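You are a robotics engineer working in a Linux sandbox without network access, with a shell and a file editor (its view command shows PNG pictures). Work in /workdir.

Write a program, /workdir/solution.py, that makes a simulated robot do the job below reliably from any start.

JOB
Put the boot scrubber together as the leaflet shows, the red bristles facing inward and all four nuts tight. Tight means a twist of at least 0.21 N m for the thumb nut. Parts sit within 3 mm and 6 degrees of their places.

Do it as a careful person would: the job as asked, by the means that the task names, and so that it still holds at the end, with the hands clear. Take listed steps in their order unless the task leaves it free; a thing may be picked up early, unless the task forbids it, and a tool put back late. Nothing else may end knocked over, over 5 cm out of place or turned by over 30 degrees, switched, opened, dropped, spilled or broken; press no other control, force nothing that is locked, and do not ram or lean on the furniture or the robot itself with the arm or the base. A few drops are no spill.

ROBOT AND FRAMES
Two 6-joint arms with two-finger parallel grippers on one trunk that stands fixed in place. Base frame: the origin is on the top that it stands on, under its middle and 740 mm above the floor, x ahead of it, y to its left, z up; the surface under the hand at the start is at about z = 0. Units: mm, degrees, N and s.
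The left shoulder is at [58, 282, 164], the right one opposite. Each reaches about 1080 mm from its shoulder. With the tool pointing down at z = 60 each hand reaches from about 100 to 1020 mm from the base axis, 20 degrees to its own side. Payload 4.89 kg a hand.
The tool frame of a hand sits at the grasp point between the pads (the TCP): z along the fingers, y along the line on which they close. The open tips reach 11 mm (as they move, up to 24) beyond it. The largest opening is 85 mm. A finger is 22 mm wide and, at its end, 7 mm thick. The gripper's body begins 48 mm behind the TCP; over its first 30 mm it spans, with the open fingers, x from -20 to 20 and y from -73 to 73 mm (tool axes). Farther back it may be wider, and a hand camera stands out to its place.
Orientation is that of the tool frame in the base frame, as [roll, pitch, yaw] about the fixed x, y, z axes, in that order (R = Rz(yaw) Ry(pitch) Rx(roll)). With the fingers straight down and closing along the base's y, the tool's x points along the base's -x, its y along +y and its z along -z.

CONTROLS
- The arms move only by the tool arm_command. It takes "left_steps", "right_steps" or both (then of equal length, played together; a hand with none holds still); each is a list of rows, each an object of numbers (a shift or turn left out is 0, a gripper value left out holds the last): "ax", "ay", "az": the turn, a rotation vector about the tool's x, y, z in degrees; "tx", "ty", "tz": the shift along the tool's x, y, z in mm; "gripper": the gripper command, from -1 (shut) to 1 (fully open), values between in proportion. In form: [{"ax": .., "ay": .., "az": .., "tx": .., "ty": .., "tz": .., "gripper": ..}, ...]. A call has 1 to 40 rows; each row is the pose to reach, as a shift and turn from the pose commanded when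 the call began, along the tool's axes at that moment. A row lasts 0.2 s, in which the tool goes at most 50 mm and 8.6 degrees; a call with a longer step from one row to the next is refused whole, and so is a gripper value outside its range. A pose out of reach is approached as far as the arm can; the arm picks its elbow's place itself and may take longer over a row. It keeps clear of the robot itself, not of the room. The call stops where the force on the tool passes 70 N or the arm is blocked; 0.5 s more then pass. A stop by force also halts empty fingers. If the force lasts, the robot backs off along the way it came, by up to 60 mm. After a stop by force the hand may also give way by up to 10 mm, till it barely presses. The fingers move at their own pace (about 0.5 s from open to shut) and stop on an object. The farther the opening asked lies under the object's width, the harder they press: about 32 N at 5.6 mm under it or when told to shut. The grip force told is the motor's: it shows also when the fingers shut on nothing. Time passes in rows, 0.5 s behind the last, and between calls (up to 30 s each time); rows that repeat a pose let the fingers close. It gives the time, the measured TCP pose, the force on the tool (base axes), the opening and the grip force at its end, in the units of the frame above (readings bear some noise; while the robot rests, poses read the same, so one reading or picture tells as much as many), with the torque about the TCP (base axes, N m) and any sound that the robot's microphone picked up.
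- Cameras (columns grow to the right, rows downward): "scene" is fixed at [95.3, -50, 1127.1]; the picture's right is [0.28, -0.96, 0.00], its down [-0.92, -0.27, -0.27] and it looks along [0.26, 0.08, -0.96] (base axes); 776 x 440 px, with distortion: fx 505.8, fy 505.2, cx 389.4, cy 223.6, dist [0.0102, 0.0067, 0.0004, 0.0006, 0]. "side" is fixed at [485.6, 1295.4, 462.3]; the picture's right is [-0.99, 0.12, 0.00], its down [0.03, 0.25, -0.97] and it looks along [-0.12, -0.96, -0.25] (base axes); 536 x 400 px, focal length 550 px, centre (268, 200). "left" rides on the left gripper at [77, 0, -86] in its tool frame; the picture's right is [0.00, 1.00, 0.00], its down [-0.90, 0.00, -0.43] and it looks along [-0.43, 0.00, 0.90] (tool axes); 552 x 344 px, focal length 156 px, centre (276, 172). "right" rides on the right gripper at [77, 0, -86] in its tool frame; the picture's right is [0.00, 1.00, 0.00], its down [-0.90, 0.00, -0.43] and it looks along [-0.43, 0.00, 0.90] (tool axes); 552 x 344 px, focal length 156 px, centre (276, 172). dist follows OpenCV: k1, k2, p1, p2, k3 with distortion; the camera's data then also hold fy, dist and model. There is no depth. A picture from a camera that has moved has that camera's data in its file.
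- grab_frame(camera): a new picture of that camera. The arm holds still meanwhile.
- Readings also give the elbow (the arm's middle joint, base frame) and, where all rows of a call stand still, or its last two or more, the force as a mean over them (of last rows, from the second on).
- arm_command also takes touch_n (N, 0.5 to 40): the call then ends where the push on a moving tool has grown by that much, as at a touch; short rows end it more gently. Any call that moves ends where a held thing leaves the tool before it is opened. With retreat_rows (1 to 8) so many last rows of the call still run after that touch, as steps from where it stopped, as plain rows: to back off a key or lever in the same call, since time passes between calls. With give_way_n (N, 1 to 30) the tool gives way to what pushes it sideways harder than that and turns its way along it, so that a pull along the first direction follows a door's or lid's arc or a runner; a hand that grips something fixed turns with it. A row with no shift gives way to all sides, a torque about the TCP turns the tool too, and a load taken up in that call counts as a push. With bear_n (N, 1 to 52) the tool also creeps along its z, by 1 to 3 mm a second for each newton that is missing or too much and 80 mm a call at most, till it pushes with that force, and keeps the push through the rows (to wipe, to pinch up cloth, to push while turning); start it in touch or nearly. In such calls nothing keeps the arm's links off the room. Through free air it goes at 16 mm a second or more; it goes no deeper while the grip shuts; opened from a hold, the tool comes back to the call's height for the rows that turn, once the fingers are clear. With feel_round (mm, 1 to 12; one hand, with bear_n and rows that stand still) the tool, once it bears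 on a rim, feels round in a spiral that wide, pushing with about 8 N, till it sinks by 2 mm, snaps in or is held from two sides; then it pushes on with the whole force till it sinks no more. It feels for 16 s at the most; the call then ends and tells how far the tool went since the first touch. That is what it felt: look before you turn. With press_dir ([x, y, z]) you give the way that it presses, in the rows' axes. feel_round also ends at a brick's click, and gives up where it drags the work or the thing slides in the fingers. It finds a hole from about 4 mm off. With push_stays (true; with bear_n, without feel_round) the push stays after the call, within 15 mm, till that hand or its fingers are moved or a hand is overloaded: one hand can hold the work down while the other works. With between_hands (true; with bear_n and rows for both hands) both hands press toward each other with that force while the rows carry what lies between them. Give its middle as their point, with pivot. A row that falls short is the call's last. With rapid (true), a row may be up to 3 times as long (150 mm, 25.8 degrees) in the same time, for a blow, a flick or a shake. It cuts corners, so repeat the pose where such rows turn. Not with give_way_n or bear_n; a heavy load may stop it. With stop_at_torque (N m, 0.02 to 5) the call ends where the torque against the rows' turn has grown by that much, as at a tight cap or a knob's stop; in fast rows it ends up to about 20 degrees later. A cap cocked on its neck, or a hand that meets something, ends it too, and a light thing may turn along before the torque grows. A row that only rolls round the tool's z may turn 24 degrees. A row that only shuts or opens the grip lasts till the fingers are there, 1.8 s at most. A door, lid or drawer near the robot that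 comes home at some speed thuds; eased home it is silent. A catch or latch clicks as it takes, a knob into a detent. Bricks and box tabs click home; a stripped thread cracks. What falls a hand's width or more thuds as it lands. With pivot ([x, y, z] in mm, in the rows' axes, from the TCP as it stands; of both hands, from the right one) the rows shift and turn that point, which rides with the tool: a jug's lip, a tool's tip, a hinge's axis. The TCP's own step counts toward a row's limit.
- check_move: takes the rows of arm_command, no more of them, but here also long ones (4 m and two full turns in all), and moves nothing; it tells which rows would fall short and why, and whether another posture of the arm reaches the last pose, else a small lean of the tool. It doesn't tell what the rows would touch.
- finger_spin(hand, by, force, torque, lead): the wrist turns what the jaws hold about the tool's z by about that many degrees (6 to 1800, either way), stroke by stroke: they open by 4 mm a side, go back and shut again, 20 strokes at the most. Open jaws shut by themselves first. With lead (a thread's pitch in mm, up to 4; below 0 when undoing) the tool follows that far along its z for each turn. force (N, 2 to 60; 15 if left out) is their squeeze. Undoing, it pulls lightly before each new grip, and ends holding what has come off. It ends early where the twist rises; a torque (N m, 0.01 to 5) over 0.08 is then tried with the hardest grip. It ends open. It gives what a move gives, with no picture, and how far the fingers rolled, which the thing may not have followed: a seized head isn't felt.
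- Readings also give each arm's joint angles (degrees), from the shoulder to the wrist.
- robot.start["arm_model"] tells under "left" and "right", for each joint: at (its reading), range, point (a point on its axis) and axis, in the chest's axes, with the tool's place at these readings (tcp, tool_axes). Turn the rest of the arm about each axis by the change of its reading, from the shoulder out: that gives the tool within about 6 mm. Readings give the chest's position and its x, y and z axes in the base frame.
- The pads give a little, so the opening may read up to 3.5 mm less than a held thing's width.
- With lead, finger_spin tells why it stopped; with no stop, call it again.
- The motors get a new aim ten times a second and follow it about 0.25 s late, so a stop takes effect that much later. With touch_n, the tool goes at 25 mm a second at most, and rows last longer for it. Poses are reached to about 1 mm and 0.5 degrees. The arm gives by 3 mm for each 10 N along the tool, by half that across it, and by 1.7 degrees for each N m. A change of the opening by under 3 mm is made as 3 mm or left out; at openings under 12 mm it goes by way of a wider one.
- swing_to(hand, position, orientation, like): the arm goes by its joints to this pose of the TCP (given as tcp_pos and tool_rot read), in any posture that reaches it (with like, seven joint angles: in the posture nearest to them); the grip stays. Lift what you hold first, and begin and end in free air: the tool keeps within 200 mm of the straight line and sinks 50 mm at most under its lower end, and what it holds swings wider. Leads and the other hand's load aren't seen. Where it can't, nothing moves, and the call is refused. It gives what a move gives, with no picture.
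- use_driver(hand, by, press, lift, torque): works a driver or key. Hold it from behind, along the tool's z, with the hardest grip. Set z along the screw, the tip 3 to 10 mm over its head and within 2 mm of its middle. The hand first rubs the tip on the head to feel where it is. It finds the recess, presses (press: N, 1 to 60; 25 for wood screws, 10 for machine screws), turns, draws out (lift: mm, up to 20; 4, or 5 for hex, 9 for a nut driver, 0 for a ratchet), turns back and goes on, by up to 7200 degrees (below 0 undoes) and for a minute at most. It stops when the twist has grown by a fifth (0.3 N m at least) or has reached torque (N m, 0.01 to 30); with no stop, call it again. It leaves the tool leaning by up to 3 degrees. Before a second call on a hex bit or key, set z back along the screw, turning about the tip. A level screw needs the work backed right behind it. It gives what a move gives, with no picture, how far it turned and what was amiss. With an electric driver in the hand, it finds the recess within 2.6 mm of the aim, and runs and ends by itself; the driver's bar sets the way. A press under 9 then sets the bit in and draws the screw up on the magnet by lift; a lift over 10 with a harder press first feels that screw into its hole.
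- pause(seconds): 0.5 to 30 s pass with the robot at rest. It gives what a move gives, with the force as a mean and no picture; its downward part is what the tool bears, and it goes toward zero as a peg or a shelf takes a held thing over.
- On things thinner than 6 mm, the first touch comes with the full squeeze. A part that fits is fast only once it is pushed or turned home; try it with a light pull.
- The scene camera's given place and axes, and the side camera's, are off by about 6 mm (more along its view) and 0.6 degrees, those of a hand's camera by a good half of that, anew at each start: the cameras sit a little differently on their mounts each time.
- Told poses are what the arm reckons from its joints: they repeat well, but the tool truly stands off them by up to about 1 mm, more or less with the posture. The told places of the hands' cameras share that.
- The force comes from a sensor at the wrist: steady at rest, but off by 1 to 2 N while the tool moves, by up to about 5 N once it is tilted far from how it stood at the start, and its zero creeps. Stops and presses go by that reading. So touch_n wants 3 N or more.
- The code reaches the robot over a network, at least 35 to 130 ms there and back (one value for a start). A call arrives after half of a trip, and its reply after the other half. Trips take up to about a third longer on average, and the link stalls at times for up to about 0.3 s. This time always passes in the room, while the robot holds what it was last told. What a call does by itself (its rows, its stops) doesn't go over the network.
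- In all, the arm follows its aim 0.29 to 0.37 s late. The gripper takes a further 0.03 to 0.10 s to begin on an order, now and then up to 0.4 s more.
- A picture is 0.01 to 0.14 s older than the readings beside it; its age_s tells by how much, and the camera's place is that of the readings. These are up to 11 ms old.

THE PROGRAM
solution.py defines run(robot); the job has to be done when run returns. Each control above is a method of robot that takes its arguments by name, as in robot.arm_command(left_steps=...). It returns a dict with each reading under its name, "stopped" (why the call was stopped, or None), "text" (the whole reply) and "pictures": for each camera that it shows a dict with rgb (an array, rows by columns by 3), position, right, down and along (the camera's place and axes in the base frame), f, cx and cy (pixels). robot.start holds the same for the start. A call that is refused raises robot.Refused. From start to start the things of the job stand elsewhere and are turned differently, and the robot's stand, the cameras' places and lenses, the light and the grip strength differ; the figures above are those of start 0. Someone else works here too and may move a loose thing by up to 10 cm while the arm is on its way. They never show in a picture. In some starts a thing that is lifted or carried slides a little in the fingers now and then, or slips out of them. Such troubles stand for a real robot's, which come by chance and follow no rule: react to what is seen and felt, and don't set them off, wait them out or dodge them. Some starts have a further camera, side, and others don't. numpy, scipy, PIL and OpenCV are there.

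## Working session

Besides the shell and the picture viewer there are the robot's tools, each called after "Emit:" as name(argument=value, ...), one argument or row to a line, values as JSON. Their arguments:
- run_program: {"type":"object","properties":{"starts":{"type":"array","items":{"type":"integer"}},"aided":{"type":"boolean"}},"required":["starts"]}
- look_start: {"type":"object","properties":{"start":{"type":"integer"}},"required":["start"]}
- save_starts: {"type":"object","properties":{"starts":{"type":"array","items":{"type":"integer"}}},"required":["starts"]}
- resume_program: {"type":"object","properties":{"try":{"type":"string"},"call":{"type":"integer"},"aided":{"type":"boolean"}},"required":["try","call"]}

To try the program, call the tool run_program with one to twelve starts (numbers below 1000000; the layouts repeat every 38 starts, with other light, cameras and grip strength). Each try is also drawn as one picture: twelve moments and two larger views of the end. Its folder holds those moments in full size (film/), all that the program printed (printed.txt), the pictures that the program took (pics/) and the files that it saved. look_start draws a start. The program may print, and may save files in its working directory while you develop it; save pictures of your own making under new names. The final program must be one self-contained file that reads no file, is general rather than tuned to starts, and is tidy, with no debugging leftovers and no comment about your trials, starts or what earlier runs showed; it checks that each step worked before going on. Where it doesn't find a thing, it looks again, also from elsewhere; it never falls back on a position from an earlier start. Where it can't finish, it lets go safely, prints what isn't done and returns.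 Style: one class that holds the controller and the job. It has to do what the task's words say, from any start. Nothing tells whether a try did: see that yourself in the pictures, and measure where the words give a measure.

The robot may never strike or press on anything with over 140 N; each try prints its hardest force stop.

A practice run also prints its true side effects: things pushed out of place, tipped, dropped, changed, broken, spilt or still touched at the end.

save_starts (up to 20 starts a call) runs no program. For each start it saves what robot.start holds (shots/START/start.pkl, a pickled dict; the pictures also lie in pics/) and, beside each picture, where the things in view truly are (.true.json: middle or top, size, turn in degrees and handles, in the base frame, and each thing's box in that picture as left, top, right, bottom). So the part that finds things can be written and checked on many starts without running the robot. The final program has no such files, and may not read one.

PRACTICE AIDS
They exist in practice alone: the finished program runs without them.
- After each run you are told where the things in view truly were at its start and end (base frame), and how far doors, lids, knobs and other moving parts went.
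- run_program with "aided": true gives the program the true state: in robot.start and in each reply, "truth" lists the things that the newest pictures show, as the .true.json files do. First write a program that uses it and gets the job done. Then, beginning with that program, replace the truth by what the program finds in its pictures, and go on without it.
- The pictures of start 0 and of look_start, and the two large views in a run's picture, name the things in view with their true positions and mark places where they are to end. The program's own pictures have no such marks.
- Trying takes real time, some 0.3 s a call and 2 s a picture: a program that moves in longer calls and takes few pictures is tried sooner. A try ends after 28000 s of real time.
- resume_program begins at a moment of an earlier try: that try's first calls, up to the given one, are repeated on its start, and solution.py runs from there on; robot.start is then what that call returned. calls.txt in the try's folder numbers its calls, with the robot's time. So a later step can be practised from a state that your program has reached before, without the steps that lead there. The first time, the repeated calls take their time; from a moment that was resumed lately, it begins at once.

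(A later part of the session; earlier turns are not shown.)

Emit:
run_program(
  starts=[38,39,40,41,42,43,44,45,46,47,48,49],
  aided=true,
)

```text
start 38: the program ran to its end; ended at 473 s after 338 calls; force stops 0; side effects: none; picture: runs/009_start38/film.png
truly, at the start (base frame, mm): boot scrubber base middle [392.0, -10.0, 57.0], turned -83.0 degrees; sole brush middle [181.0, 128.0, 23.0], turned -109.0 degrees; sole brush middle [636.0, 327.0, 23.0], turned 155.0 degrees; sole brush middle [320.0, 425.0, 23.0], turned 118.0 degrees; mud plate middle [365.0, 242.0, 32.0], turned -63.0 degrees; side brush middle [427.0, -208.0, 18.0], turned -80.0 degrees; side brush middle [408.0, -324.0, 18.0], turned -68.0 degrees; spacer sleeve middle [543.0, 217.0, 23.0], turned 104.0 degrees; spacer sleeve middle [474.0, 272.0, 23.0], turned -42.0 degrees; spacer sleeve middle [414.0, 354.0, 23.0], turned -66.0 degrees; spacer sleeve middle [255.0, 257.0, 23.0], turned -134.0 degrees; thumb nut middle [87.0, -144.0, 10.0], turned 69.0 degrees; thumb nut middle [576.0, -391.0, 10.0], turned 50.0 degrees; thumb nut middle [283.0, -205.0, 10.0], turned -177.0 degrees; thumb nut middle [303.0, -463.0, 10.0], turned -107.0 degrees; leaflet middle [645.0, -96.0, 133.0], turned -88.0 degrees
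truly, at the end (base frame, mm): boot scrubber base middle [392.0, -10.0, 57.0], turned -83.0 degrees; sole brush middle [146.0, 194.0, 23.0], turned -107.0 degrees; sole brush middle [470.0, 0.0, 39.0], turned 97.0 degrees; sole brush middle [355.0, -15.0, 39.0], turned 97.0 degrees; mud plate middle [307.0, -20.0, 42.0], turned -83.0 degrees; side brush middle [401.0, 78.0, 80.0], turned -83.0 degrees; side brush middle [422.0, -94.0, 80.0], turned 97.0 degrees; spacer sleeve middle [366.0, -114.0, 39.0], turned 100.0 degrees; spacer sleeve middle [483.0, -99.0, 39.0], turned -37.0 degrees; spacer sleeve middle [458.0, 99.0, 39.0], turned -64.0 degrees; spacer sleeve middle [342.0, 85.0, 39.0], turned -126.0 degrees; thumb nut middle [367.0, -114.0, 115.0], turned 67.0 degrees; thumb nut middle [482.0, -100.0, 115.0], turned 52.0 degrees; thumb nut middle [457.0, 99.0, 115.0], turned -174.0 degrees; thumb nut middle [342.0, 85.0, 115.0], turned -113.0 degrees; slotted holder middle [365.0, 242.0, 12.0], turned -63.0 degrees

start 39: the program ran to its end; ended at 460 s after 362 calls; force stops 0; side effects: none; picture: runs/009_start39/film.png
truly, at the start (base frame, mm): boot scrubber base middle [351.0, 13.0, 57.0], turned -90.0 degrees; sole brush middle [218.0, 269.0, 23.0], turned 38.0 degrees; sole brush middle [329.0, 242.0, 23.0], turned -99.0 degrees; sole brush middle [428.0, 227.0, 23.0], turned -104.0 degrees; mud plate middle [506.0, 237.0, 32.0], turned -90.0 degrees; side brush middle [409.0, -205.0, 18.0], turned -89.0 degrees; side brush middle [408.0, -346.0, 18.0], turned -118.0 degrees; spacer sleeve middle [516.0, 87.0, 23.0], turned 129.0 degrees; spacer sleeve middle [464.0, 361.0, 23.0], turned 72.0 degrees; spacer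 sleeve middle [470.0, 411.0, 23.0], turned 127.0 degrees; spacer sleeve middle [343.0, 448.0, 23.0], turned 60.0 degrees; thumb nut middle [534.0, -381.0, 10.0], turned -34.0 degrees; thumb nut middle [271.0, -268.0, 10.0], turned 72.0 degrees; thumb nut middle [162.0, -103.0, 10.0], turned -74.0 degrees; thumb nut middle [234.0, -391.0, 10.0], turned -45.0 degrees; leaflet middle [654.0, -94.0, 133.0], turned -90.0 degrees
truly, at the end (base frame, mm): boot scrubber base middle [351.0, 13.0, 57.0], turned -90.0 degrees; sole brush middle [371.0, 13.0, 39.0], turned 90.0 degrees; sole brush middle [429.0, 13.0, 39.0], turned -90.0 degrees; sole brush middle [313.0, 13.0, 39.0], turned -90.0 degrees; mud plate middle [265.0, 13.0, 42.0], turned -90.0 degrees; side brush middle [372.0, -73.0, 80.0], turned 90.0 degrees; side brush middle [371.0, 100.0, 80.0], turned -90.0 degrees; spacer sleeve middle [312.0, 113.0, 39.0], turned 135.0 degrees; spacer sleeve middle [313.0, -87.0, 39.0], turned 66.0 degrees; spacer sleeve middle [429.0, -87.0, 39.0], turned 113.0 degrees; spacer sleeve middle [429.0, 113.0, 39.0], turned 69.0 degrees; thumb nut middle [314.0, -87.0, 115.0], turned -30.0 degrees; thumb nut middle [429.0, 113.0, 115.0], turned 75.0 degrees; thumb nut middle [430.0, -87.0, 115.0], turned -75.0 degrees; thumb nut middle [313.0, 113.0, 115.0], turned -45.0 degrees; slotted holder middle [505.0, 237.0, 12.0], turned -90.0 degrees

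start 40: the program ran to its end; ended at 544 s after 421 calls; force stops 0; side effects: none; picture: runs/009_start40/film.png
truly, at the start (base frame, mm): boot scrubber base middle [402.0, 194.0, 57.0], turned -95.0 degrees; sole brush middle [275.0, 435.0, 23.0], turned -90.0 degrees; sole brush middle [131.0, 576.0, 23.0], turned 153.0 degrees; sole brush middle [377.0, 379.0, 23.0], turned -170.0 degrees; mud plate middle [489.0, 454.0, 32.0], turned -90.0 degrees; side brush middle [383.0, 1.0, 18.0], turned -89.0 degrees; side brush middle [376.0, -86.0, 18.0], turned -78.0 degrees; spacer sleeve middle [559.0, 541.0, 23.0], turned 167.0 degrees; spacer sleeve middle [354.0, 517.0, 23.0], turned 143.0 degrees; spacer sleeve middle [357.0, 565.0, 23.0], turned 107.0 degrees; spacer sleeve middle [167.0, 352.0, 23.0], turned -69.0 degrees; thumb nut middle [169.0, 66.0, 10.0], turned 53.0 degrees; thumb nut middle [372.0, -220.0, 10.0], turned -162.0 degrees; thumb nut middle [543.0, -143.0, 10.0], turned 63.0 degrees; thumb nut middle [180.0, -72.0, 10.0], turned -173.0 degrees; leaflet middle [639.0, 110.0, 133.0], turned -90.0 degrees
truly, at the end (base frame, mm): boot scrubber base middle [402.0, 194.0, 57.0], turned -95.0 degrees; sole brush middle [364.0, 198.0, 39.0], turned -95.0 degrees; sole brush middle [423.0, 192.0, 39.0], turned 85.0 degrees; sole brush middle [480.0, 187.0, 39.0], turned -95.0 degrees; mud plate middle [317.0, 202.0, 42.0], turned -95.0 degrees; side brush middle [429.0, 279.0, 80.0], turned -95.0 degrees; side brush middle [414.0, 106.0, 80.0], turned 85.0 degrees; spacer sleeve middle [355.0, 97.0, 39.0], turned 153.0 degrees; spacer sleeve middle [471.0, 88.0, 39.0], turned 152.0 degrees; spacer sleeve middle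 [489.0, 287.0, 39.0], turned 94.0 degrees; spacer sleeve middle [372.0, 298.0, 39.0], turned -52.0 degrees; thumb nut middle [356.0, 98.0, 115.0], turned 54.0 degrees; thumb nut middle [471.0, 88.0, 115.0], turned -160.0 degrees; thumb nut middle [373.0, 297.0, 115.0], turned 80.0 degrees; thumb nut middle [489.0, 287.0, 115.0], turned -170.0 degrees; slotted holder middle [488.0, 454.0, 12.0], turned -90.0 degrees

start 41: the program ran to its end; ended at 545 s after 418 calls; force stops 0; side effects: none; picture: runs/009_start41/film.png
truly, at the start (base frame, mm): boot scrubber base middle [367.0, -91.0, 57.0], turned 92.0 degrees; sole brush middle [549.0, 310.0, 23.0], turned 30.0 degrees; sole brush middle [376.0, 144.0, 23.0], turned -177.0 degrees; sole brush middle [241.0, 371.0, 23.0], turned 174.0 degrees; mud plate middle [490.0, 135.0, 32.0], turned -90.0 degrees; side brush middle [429.0, -298.0, 18.0], turned -87.0 degrees; side brush middle [437.0, -381.0, 18.0], turned 83.0 degrees; spacer sleeve middle [148.0, 83.0, 23.0], turned -54.0 degrees; spacer sleeve middle [211.0, -10.0, 23.0], turned 139.0 degrees; spacer sleeve middle [249.0, 141.0, 23.0], turned -90.0 degrees; spacer sleeve middle [335.0, 302.0, 23.0], turned -87.0 degrees; thumb nut middle [194.0, -420.0, 10.0], turned -91.0 degrees; thumb nut middle [489.0, -558.0, 10.0], turned 44.0 degrees; thumb nut middle [246.0, -560.0, 10.0], turned 86.0 degrees; thumb nut middle [473.0, -488.0, 10.0], turned -3.0 degrees; slotted holder middle [490.0, 135.0, 12.0], turned -90.0 degrees
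truly, at the end (base frame, mm): boot scrubber base middle [366.0, -91.0, 57.0], turned 92.0 degrees; sole brush middle [288.0, -94.0, 39.0], turned 92.0 degrees; sole brush middle [404.0, -91.0, 39.0], turned -88.0 degrees; sole brush middle [345.0, -92.0, 39.0], turned 92.0 degrees; mud plate middle [452.0, -88.0, 42.0], turned -88.0 degrees; side brush middle [349.0, -179.0, 80.0], turned 92.0 degrees; side brush middle [343.0, -5.0, 80.0], turned -88.0 degrees; spacer sleeve middle [400.0, 9.0, 39.0], turned -66.0 degrees; spacer sleeve middle [285.0, 6.0, 39.0], turned 129.0 degrees; spacer sleeve middle [291.0, -195.0, 39.0], turned -96.0 degrees; spacer sleeve middle [406.0, -191.0, 39.0], turned -96.0 degrees; thumb nut middle [407.0, -190.0, 115.0], turned -88.0 degrees; thumb nut middle [401.0, 10.0, 115.0], turned 47.0 degrees; thumb nut middle [291.0, -194.0, 115.0], turned 92.0 degrees; thumb nut middle [285.0, 6.0, 115.0], turned 2.0 degrees; leaflet middle [640.0, -199.0, 133.0], turned -90.0 degrees

start 42: the program ran to its end; ended at 540 s after 420 calls; force stops 0; side effects: none; picture: runs/009_start42/film.png
truly, at the start (base frame, mm): boot scrubber base middle [221.0, -109.0, 57.0], turned -90.0 degrees; sole brush middle [208.0, 173.0, 23.0], turned -90.0 degrees; sole brush middle [110.0, 271.0, 23.0], turned -134.0 degrees; sole brush middle [312.0, 347.0, 23.0], turned -22.0 degrees; mud plate middle [423.0, 140.0, 32.0], turned -76.0 degrees; side brush middle [330.0, -298.0, 18.0], turned -90.0 degrees; side brush middle [324.0, -421.0, 18.0], turned 78.0 degrees; spacer sleeve middle [236.0, 76.0, 23.0], turned 122.0 degrees; spacer sleeve middle [401.0, 264.0, 23.0], turned 179.0 degrees; spacer sleeve middle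 [155.0, 110.0, 23.0], turned 46.0 degrees; spacer sleeve middle [271.0, 230.0, 23.0], turned 167.0 degrees; thumb nut middle [19.0, -289.0, 10.0], turned 152.0 degrees; thumb nut middle [89.0, -281.0, 10.0], turned 144.0 degrees; thumb nut middle [229.0, -575.0, 10.0], turned 174.0 degrees; thumb nut middle [336.0, -509.0, 10.0], turned 29.0 degrees; leaflet middle [526.0, -192.0, 133.0], turned -90.0 degrees
truly, at the end (base frame, mm): boot scrubber base middle [221.0, -109.0, 57.0], turned -90.0 degrees; sole brush middle [299.0, -109.0, 39.0], turned -90.0 degrees; sole brush middle [242.0, -109.0, 39.0], turned -90.0 degrees; sole brush middle [183.0, -109.0, 39.0], turned -90.0 degrees; mud plate middle [136.0, -109.0, 42.0], turned -90.0 degrees; side brush middle [242.0, -196.0, 79.0], turned 90.0 degrees; side brush middle [241.0, -21.0, 79.0], turned -90.0 degrees; spacer sleeve middle [220.0, -105.0, 70.0], turned 77.0 degrees; spacer sleeve middle [299.0, -209.0, 39.0], turned -158.0 degrees; spacer sleeve middle [299.0, -8.0, 39.0], turned 45.0 degrees; spacer sleeve middle [233.0, 224.0, 10.0], turned 111.0 degrees; thumb nut middle [299.0, -9.0, 115.0], turned 135.0 degrees; thumb nut middle [183.0, -9.0, 115.0], turned 135.0 degrees; thumb nut middle [299.0, -209.0, 115.0], turned -180.0 degrees; thumb nut middle [183.0, -209.0, 115.0], turned 30.0 degrees; slotted holder middle [423.0, 140.0, 12.0], turned -76.0 degrees

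start 43: the program ran to its end; ended at 442 s after 345 calls; force stops 0; side effects: none; picture: runs/009_start43/film.png
truly, at the start (base frame, mm): boot scrubber base middle [361.0, 192.0, 57.0], turned -84.0 degrees; sole brush middle [318.0, 533.0, 23.0], turned -91.0 degrees; sole brush middle [417.0, 463.0, 23.0], turned 92.0 degrees; sole brush middle [261.0, 668.0, 23.0], turned -169.0 degrees; mud plate middle [486.0, 478.0, 32.0], turned -98.0 degrees; side brush middle [386.0, 12.0, 18.0], turned -91.0 degrees; side brush middle [374.0, -94.0, 18.0], turned -92.0 degrees; spacer sleeve middle [560.0, 421.0, 23.0], turned -1.0 degrees; spacer sleeve middle [365.0, 712.0, 23.0], turned -91.0 degrees; spacer sleeve middle [226.0, 441.0, 23.0], turned -156.0 degrees; spacer sleeve middle [584.0, 555.0, 23.0], turned 155.0 degrees; thumb nut middle [130.0, -57.0, 10.0], turned 144.0 degrees; thumb nut middle [493.0, -119.0, 10.0], turned -10.0 degrees; thumb nut middle [231.0, -127.0, 10.0], turned -142.0 degrees; thumb nut middle [130.0, 90.0, 10.0], turned -97.0 degrees; leaflet middle [646.0, 152.0, 133.0], turned -88.0 degrees
truly, at the end (base frame, mm):

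start 44: the program ran to its end; ended at 528 s after 386 calls; force stops 0; side effects: none; picture: runs/009_start44/film.png
truly, at the start (base frame, mm): boot scrubber base middle [394.0, -28.0, 57.0], turned -98.0 degrees; sole brush middle [114.0, 186.0, 23.0], turned 2.0 degrees; sole brush middle [283.0, 201.0, 23.0], turned -81.0 degrees; sole brush middle [638.0, 322.0, 23.0], turned -166.0 degrees; mud plate middle [426.0, 236.0, 32.0], turned -106.0 degrees; side brush middle [470.0, -501.0, 18.0], turned 74.0 degrees; side brush middle [411.0, -327.0, 18.0], turned -11.0 degrees; spacer sleeve middle [333.0, 340.0, 23.0], turned 46.0 degrees; spacer sleeve middle [361.0, 391.0, 23.0], turned -91.0 degrees; spacer sleeve middle [532.0, 177.0, 23.0], turned 47.0 degrees; spacer sleeve middle [144.0, 283.0, 23.0], turned 61.0 degrees; thumb nut middle [500.0, -243.0, 10.0], turned 70.0 degrees; thumb nut middle [161.0, -318.0, 10.0], turned -104.0 degrees; thumb nut middle [325.0, -245.0, 10.0], turned -118.0 degrees; thumb nut middle [329.0, -340.0, 10.0], turned -24.0 degrees; slotted holder middle [426.0, 236.0, 12.0], turned -106.0 degrees
truly, at the end (base frame, mm): boot scrubber base middle [393.0, -28.0, 57.0], turned -98.0 degrees; sole brush middle [413.0, -30.0, 39.0], turned 82.0 degrees; sole brush middle [472.0, -39.0, 39.0], turned -98.0 degrees; sole brush middle [356.0, -23.0, 39.0], turned -98.0 degrees; mud plate middle [309.0, -15.0, 42.0], turned -98.0 degrees; side brush middle [402.0, -116.0, 80.0], turned 82.0 degrees; side brush middle [426.0, 55.0, 80.0], turned -98.0 degrees; spacer sleeve middle [343.0, -122.0, 39.0], turned 60.0 degrees; spacer sleeve middle [458.0, -138.0, 39.0], turned -96.0 degrees; spacer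 sleeve middle [486.0, 60.0, 39.0], turned 52.0 degrees; spacer sleeve middle [371.0, 76.0, 39.0], turned 44.0 degrees; thumb nut middle [342.0, -122.0, 115.0], turned 67.0 degrees; thumb nut middle [370.0, 76.0, 115.0], turned -98.0 degrees; thumb nut middle [457.0, -138.0, 115.0], turned -113.0 degrees; thumb nut middle [485.0, 60.0, 115.0], turned -23.0 degrees; slotted holder middle [426.0, 236.0, 12.0], turned -106.0 degrees

start 45: the program ran to its end; ended at 488 s after 392 calls; force stops 0; side effects: none; picture: runs/009_start45/film.png
truly, at the start (base frame, mm): boot scrubber base middle [391.0, -105.0, 57.0], turned -96.0 degrees; sole brush middle [224.0, 153.0, 23.0], turned -10.0 degrees; sole brush middle [388.0, 180.0, 23.0], turned -90.0 degrees; sole brush middle [206.0, 323.0, 23.0], turned -74.0 degrees; mud plate middle [573.0, 139.0, 32.0], turned -59.0 degrees; side brush middle [403.0, -296.0, 18.0], turned -91.0 degrees; side brush middle [417.0, -382.0, 18.0], turned -99.0 degrees; spacer sleeve middle [290.0, 226.0, 23.0], turned 30.0 degrees; spacer sleeve middle [274.0, 346.0, 23.0], turned -119.0 degrees; spacer sleeve middle [476.0, 397.0, 23.0], turned -114.0 degrees; spacer sleeve middle [484.0, 273.0, 23.0], turned 127.0 degrees; thumb nut middle [157.0, -189.0, 10.0], turned -109.0 degrees; thumb nut middle [253.0, -390.0, 10.0], turned -7.0 degrees; thumb nut middle [304.0, -509.0, 10.0], turned 9.0 degrees; thumb nut middle [426.0, -497.0, 10.0], turned 124.0 degrees; leaflet middle [636.0, -195.0, 133.0], turned -91.0 degrees
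truly, at the end (base frame, mm): boot scrubber base middle [391.0, -105.0, 57.0], turned -96.0 degrees; sole brush middle [469.0, -114.0, 39.0], turned -96.0 degrees; sole brush middle [354.0, -101.0, 39.0], turned -96.0 degrees; sole brush middle [412.0, -107.0, 39.0], turned -96.0 degrees; mud plate middle [306.0, -96.0, 42.0], turned -96.0 degrees; side brush middle [421.0, -20.0, 79.0], turned -96.0 degrees; side brush middle [403.0, -193.0, 80.0], turned 84.0 degrees; spacer sleeve middle [343.0, -200.0, 39.0], turned 17.0 degrees; spacer sleeve middle [480.0, -14.0, 39.0], turned -119.0 degrees; spacer sleeve middle [439.0, 393.0, 10.0], turned -83.0 degrees; spacer sleeve middle [458.0, -213.0, 39.0], turned 144.0 degrees; thumb nut middle [480.0, -14.0, 115.0], turned -111.0 degrees; thumb nut middle [364.0, -2.0, 115.0], turned -6.0 degrees; thumb nut middle [459.0, -213.0, 115.0], turned 9.0 degrees; thumb nut middle [343.0, -201.0, 115.0], turned 129.0 degrees; slotted holder middle [573.0, 139.0, 12.0], turned -59.0 degrees

start 46: the program ran to its end; ended at 514 s after 414 calls; force stops 0; side effects: none; picture: runs/009_start46/film.png
truly, at the start (base frame, mm): boot scrubber base middle [276.0, 6.0, 57.0], turned -94.0 degrees; sole brush middle [194.0, 199.0, 23.0], turned -5.0 degrees; sole brush middle [284.0, 425.0, 23.0], turned 3.0 degrees; sole brush middle [275.0, 284.0, 23.0], turned 23.0 degrees; mud plate middle [391.0, 283.0, 32.0], turned -90.0 degrees; side brush middle [56.0, -249.0, 18.0], turned 88.0 degrees; side brush middle [242.0, -247.0, 18.0], turned -70.0 degrees; spacer sleeve middle [470.0, 178.0, 23.0], turned -75.0 degrees; spacer sleeve middle [504.0, 353.0, 23.0], turned -164.0 degrees; spacer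 sleeve middle [30.0, 161.0, 23.0], turned -128.0 degrees; spacer sleeve middle [507.0, 278.0, 23.0], turned 79.0 degrees; thumb nut middle [181.0, -344.0, 10.0], turned -101.0 degrees; thumb nut middle [58.0, -106.0, 10.0], turned 68.0 degrees; thumb nut middle [310.0, -400.0, 10.0], turned -80.0 degrees; thumb nut middle [380.0, -303.0, 10.0], turned 151.0 degrees; leaflet middle [535.0, -163.0, 133.0], turned -89.0 degrees
truly, at the end (base frame, mm): boot scrubber base middle [276.0, 6.0, 57.0], turned -94.0 degrees; sole brush middle [238.0, 9.0, 39.0], turned -94.0 degrees; sole brush middle [296.0, 4.0, 39.0], turned 86.0 degrees; sole brush middle [354.0, 1.0, 39.0], turned 86.0 degrees; mud plate middle [191.0, 13.0, 42.0], turned -94.0 degrees; side brush middle [303.0, 92.0, 79.0], turned -94.0 degrees; side brush middle [291.0, -81.0, 80.0], turned 86.0 degrees; spacer sleeve middle [434.0, 202.0, 10.0], turned -128.0 degrees; spacer sleeve middle [231.0, -91.0, 39.0], turned -162.0 degrees; spacer sleeve middle [347.0, -99.0, 39.0], turned -117.0 degrees; spacer sleeve middle [361.0, 101.0, 39.0], turned 85.0 degrees; thumb nut middle [246.0, 109.0, 115.0], turned -94.0 degrees; thumb nut middle [231.0, -91.0, 115.0], turned 71.0 degrees; thumb nut middle [361.0, 100.0, 115.0], turned -79.0 degrees; thumb nut middle [347.0, -99.0, 115.0], turned 146.0 degrees; slotted holder middle [390.0, 283.0, 12.0], turned -90.0 degrees

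start 47: the program ran to its end; ended at 563 s after 435 calls; force stops 0; side effects: none; picture: runs/009_start47/film.png
truly, at the start (base frame, mm): boot scrubber base middle [230.0, 1.0, 57.0], turned 13.0 degrees; sole brush middle [166.0, 199.0, 23.0], turned -20.0 degrees; sole brush middle [514.0, 394.0, 23.0], turned -168.0 degrees; sole brush middle [316.0, 223.0, 23.0], turned -97.0 degrees; mud plate middle [390.0, 235.0, 32.0], turned -90.0 degrees; side brush middle [315.0, -193.0, 18.0], turned -91.0 degrees; side brush middle [328.0, -281.0, 18.0], turned -79.0 degrees; spacer sleeve middle [177.0, 419.0, 23.0], turned 58.0 degrees; spacer sleeve middle [243.0, 291.0, 23.0], turned -70.0 degrees; spacer sleeve middle [276.0, 384.0, 23.0], turned 84.0 degrees; spacer sleeve middle [483.0, 304.0, 23.0], turned 178.0 degrees; thumb nut middle [139.0, -208.0, 10.0], turned -155.0 degrees; thumb nut middle [229.0, -425.0, 10.0], turned 129.0 degrees; thumb nut middle [458.0, -342.0, 10.0], turned 13.0 degrees; thumb nut middle [77.0, -195.0, 10.0], turned 89.0 degrees; leaflet middle [535.0, -52.0, 133.0], turned -87.0 degrees
truly, at the end (base frame, mm): boot scrubber base middle [230.0, 1.0, 57.0], turned 13.0 degrees; sole brush middle [238.0, -36.0, 39.0], turned 13.0 degrees; sole brush middle [514.0, 422.0, 18.0], turned -179.0 degrees; sole brush middle [212.0, 77.0, 39.0], turned -167.0 degrees; mud plate middle [249.0, -82.0, 42.0], turned -167.0 degrees; side brush middle [310.0, 41.0, 80.0], turned -167.0 degrees; side brush middle [142.0, 0.0, 80.0], turned 13.0 degrees; spacer sleeve middle [141.0, -58.0, 39.0], turned 50.0 degrees; spacer sleeve middle [310.0, 101.0, 39.0], turned -70.0 degrees; spacer sleeve middle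 [115.0, 54.0, 39.0], turned 96.0 degrees; spacer sleeve middle [336.0, -13.0, 39.0], turned 170.0 degrees; thumb nut middle [310.0, 100.0, 115.0], turned -152.0 degrees; thumb nut middle [141.0, -58.0, 115.0], turned 127.0 degrees; thumb nut middle [336.0, -13.0, 115.0], turned 13.0 degrees; thumb nut middle [115.0, 55.0, 115.0], turned 88.0 degrees; leaflet middle [535.0, -52.0, 133.0], turned -87.0 degrees

start 48: the program ran to its end; ended at 333 s after 275 calls; force stops 0; side effects: scrub spacer3 is still touched; picture: runs/009_start48/film.png
truly, at the start (base frame, mm): boot scrubber base middle [190.0, 154.0, 57.0], turned -96.0 degrees; sole brush middle [155.0, 578.0, 23.0], turned -55.0 degrees; sole brush middle [357.0, 592.0, 23.0], turned 131.0 degrees; sole brush middle [286.0, 426.0, 23.0], turned 94.0 degrees; mud plate middle [456.0, 435.0, 32.0], turned -67.0 degrees; side brush middle [416.0, 25.0, 18.0], turned -86.0 degrees; side brush middle [438.0, -65.0, 18.0], turned 99.0 degrees; spacer sleeve middle [493.0, 615.0, 23.0], turned 126.0 degrees; spacer sleeve middle [363.0, 495.0, 23.0], turned -153.0 degrees; spacer sleeve middle [537.0, 470.0, 23.0], turned 21.0 degrees; spacer sleeve middle [421.0, 296.0, 23.0], turned 5.0 degrees; thumb nut middle [110.0, -78.0, 10.0], turned -124.0 degrees; thumb nut middle [313.0, -50.0, 10.0], turned 124.0 degrees; thumb nut middle [253.0, -52.0, 10.0], turned 5.0 degrees; thumb nut middle [367.0, -203.0, 10.0], turned 160.0 degrees; leaflet middle [647.0, 121.0, 133.0], turned -91.0 degrees
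truly, at the end (base frame, mm): boot scrubber base middle [206.0, 152.0, 57.0], turned -101.0 degrees; sole brush middle [155.0, 578.0, 23.0], turned -55.0 degrees; sole brush middle [168.0, 160.0, 39.0], turned 79.0 degrees; sole brush middle [226.0, 149.0, 39.0], turned 79.0 degrees; mud plate middle [121.0, 168.0, 42.0], turned -101.0 degrees; side brush middle [416.0, 25.0, 18.0], turned -86.0 degrees; side brush middle [438.0, -65.0, 18.0], turned 99.0 degrees; spacer sleeve middle [150.0, 61.0, 39.0], turned 123.0 degrees; spacer sleeve middle [264.0, 40.0, 39.0], turned -146.0 degrees; spacer sleeve middle [302.0, 236.0, 39.0], turned 12.0 degrees; spacer sleeve middle [421.0, 296.0, 93.0], turned 14.0 degrees; thumb nut middle [110.0, -78.0, 10.0], turned -124.0 degrees; thumb nut middle [313.0, -50.0, 10.0], turned 124.0 degrees; thumb nut middle [253.0, -52.0, 10.0], turned 5.0 degrees; thumb nut middle [367.0, -203.0, 10.0], turned 160.0 degrees; slotted holder middle [456.0, 434.0, 12.0], turned -67.0 degrees

start 49: the program ran to its end; ended at 497 s after 406 calls; force stops 0; side effects: none; picture: runs/009_start49/film.png
truly, at the start (base frame, mm): boot scrubber base middle [342.0, -40.0, 57.0], turned -92.0 degrees; sole brush middle [221.0, 398.0, 23.0], turned 39.0 degrees; sole brush middle [111.0, 49.0, 23.0], turned -92.0 degrees; sole brush middle [321.0, 234.0, 23.0], turned -86.0 degrees; mud plate middle [440.0, 215.0, 32.0], turned -102.0 degrees; side brush middle [369.0, -242.0, 18.0], turned 80.0 degrees; side brush middle [345.0, -363.0, 18.0], turned -92.0 degrees; spacer sleeve middle [375.0, 234.0, 23.0], turned 167.0 degrees; spacer sleeve middle [537.0, 214.0, 23.0], turned -34.0 degrees; spacer sleeve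 middle [386.0, 357.0, 23.0], turned 36.0 degrees; spacer sleeve middle [171.0, 205.0, 23.0], turned 174.0 degrees; thumb nut middle [117.0, -171.0, 10.0], turned 55.0 degrees; thumb nut middle [106.0, -235.0, 10.0], turned 43.0 degrees; thumb nut middle [261.0, -462.0, 10.0], turned -21.0 degrees; thumb nut middle [221.0, -330.0, 10.0], turned -57.0 degrees; leaflet middle [587.0, -121.0, 133.0], turned -94.0 degrees
truly, at the end (base frame, mm): boot scrubber base middle [342.0, -40.0, 57.0], turned -92.0 degrees; sole brush middle [362.0, -41.0, 39.0], turned 88.0 degrees; sole brush middle [419.0, -43.0, 39.0], turned -92.0 degrees; sole brush middle [305.0, -39.0, 39.0], turned -92.0 degrees; mud plate middle [256.0, -38.0, 42.0], turned -92.0 degrees; side brush middle [359.0, -127.0, 80.0], turned 88.0 degrees; side brush middle [365.0, 45.0, 80.0], turned -92.0 degrees; spacer sleeve middle [301.0, -139.0, 39.0], turned 155.0 degrees; spacer sleeve middle [416.0, -143.0, 39.0], turned -25.0 degrees; spacer sleeve middle [423.0, 57.0, 39.0], turned 44.0 degrees; spacer sleeve middle [308.0, 61.0, 39.0], turned -174.0 degrees; thumb nut middle [301.0, -139.0, 115.0], turned 59.0 degrees; thumb nut middle [417.0, -143.0, 115.0], turned 43.0 degrees; thumb nut middle [424.0, 57.0, 115.0], turned -18.0 degrees; thumb nut middle [308.0, 61.0, 115.0], turned -62.0 degrees; slotted holder middle [439.0, 215.0, 12.0], turned -102.0 degrees
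```

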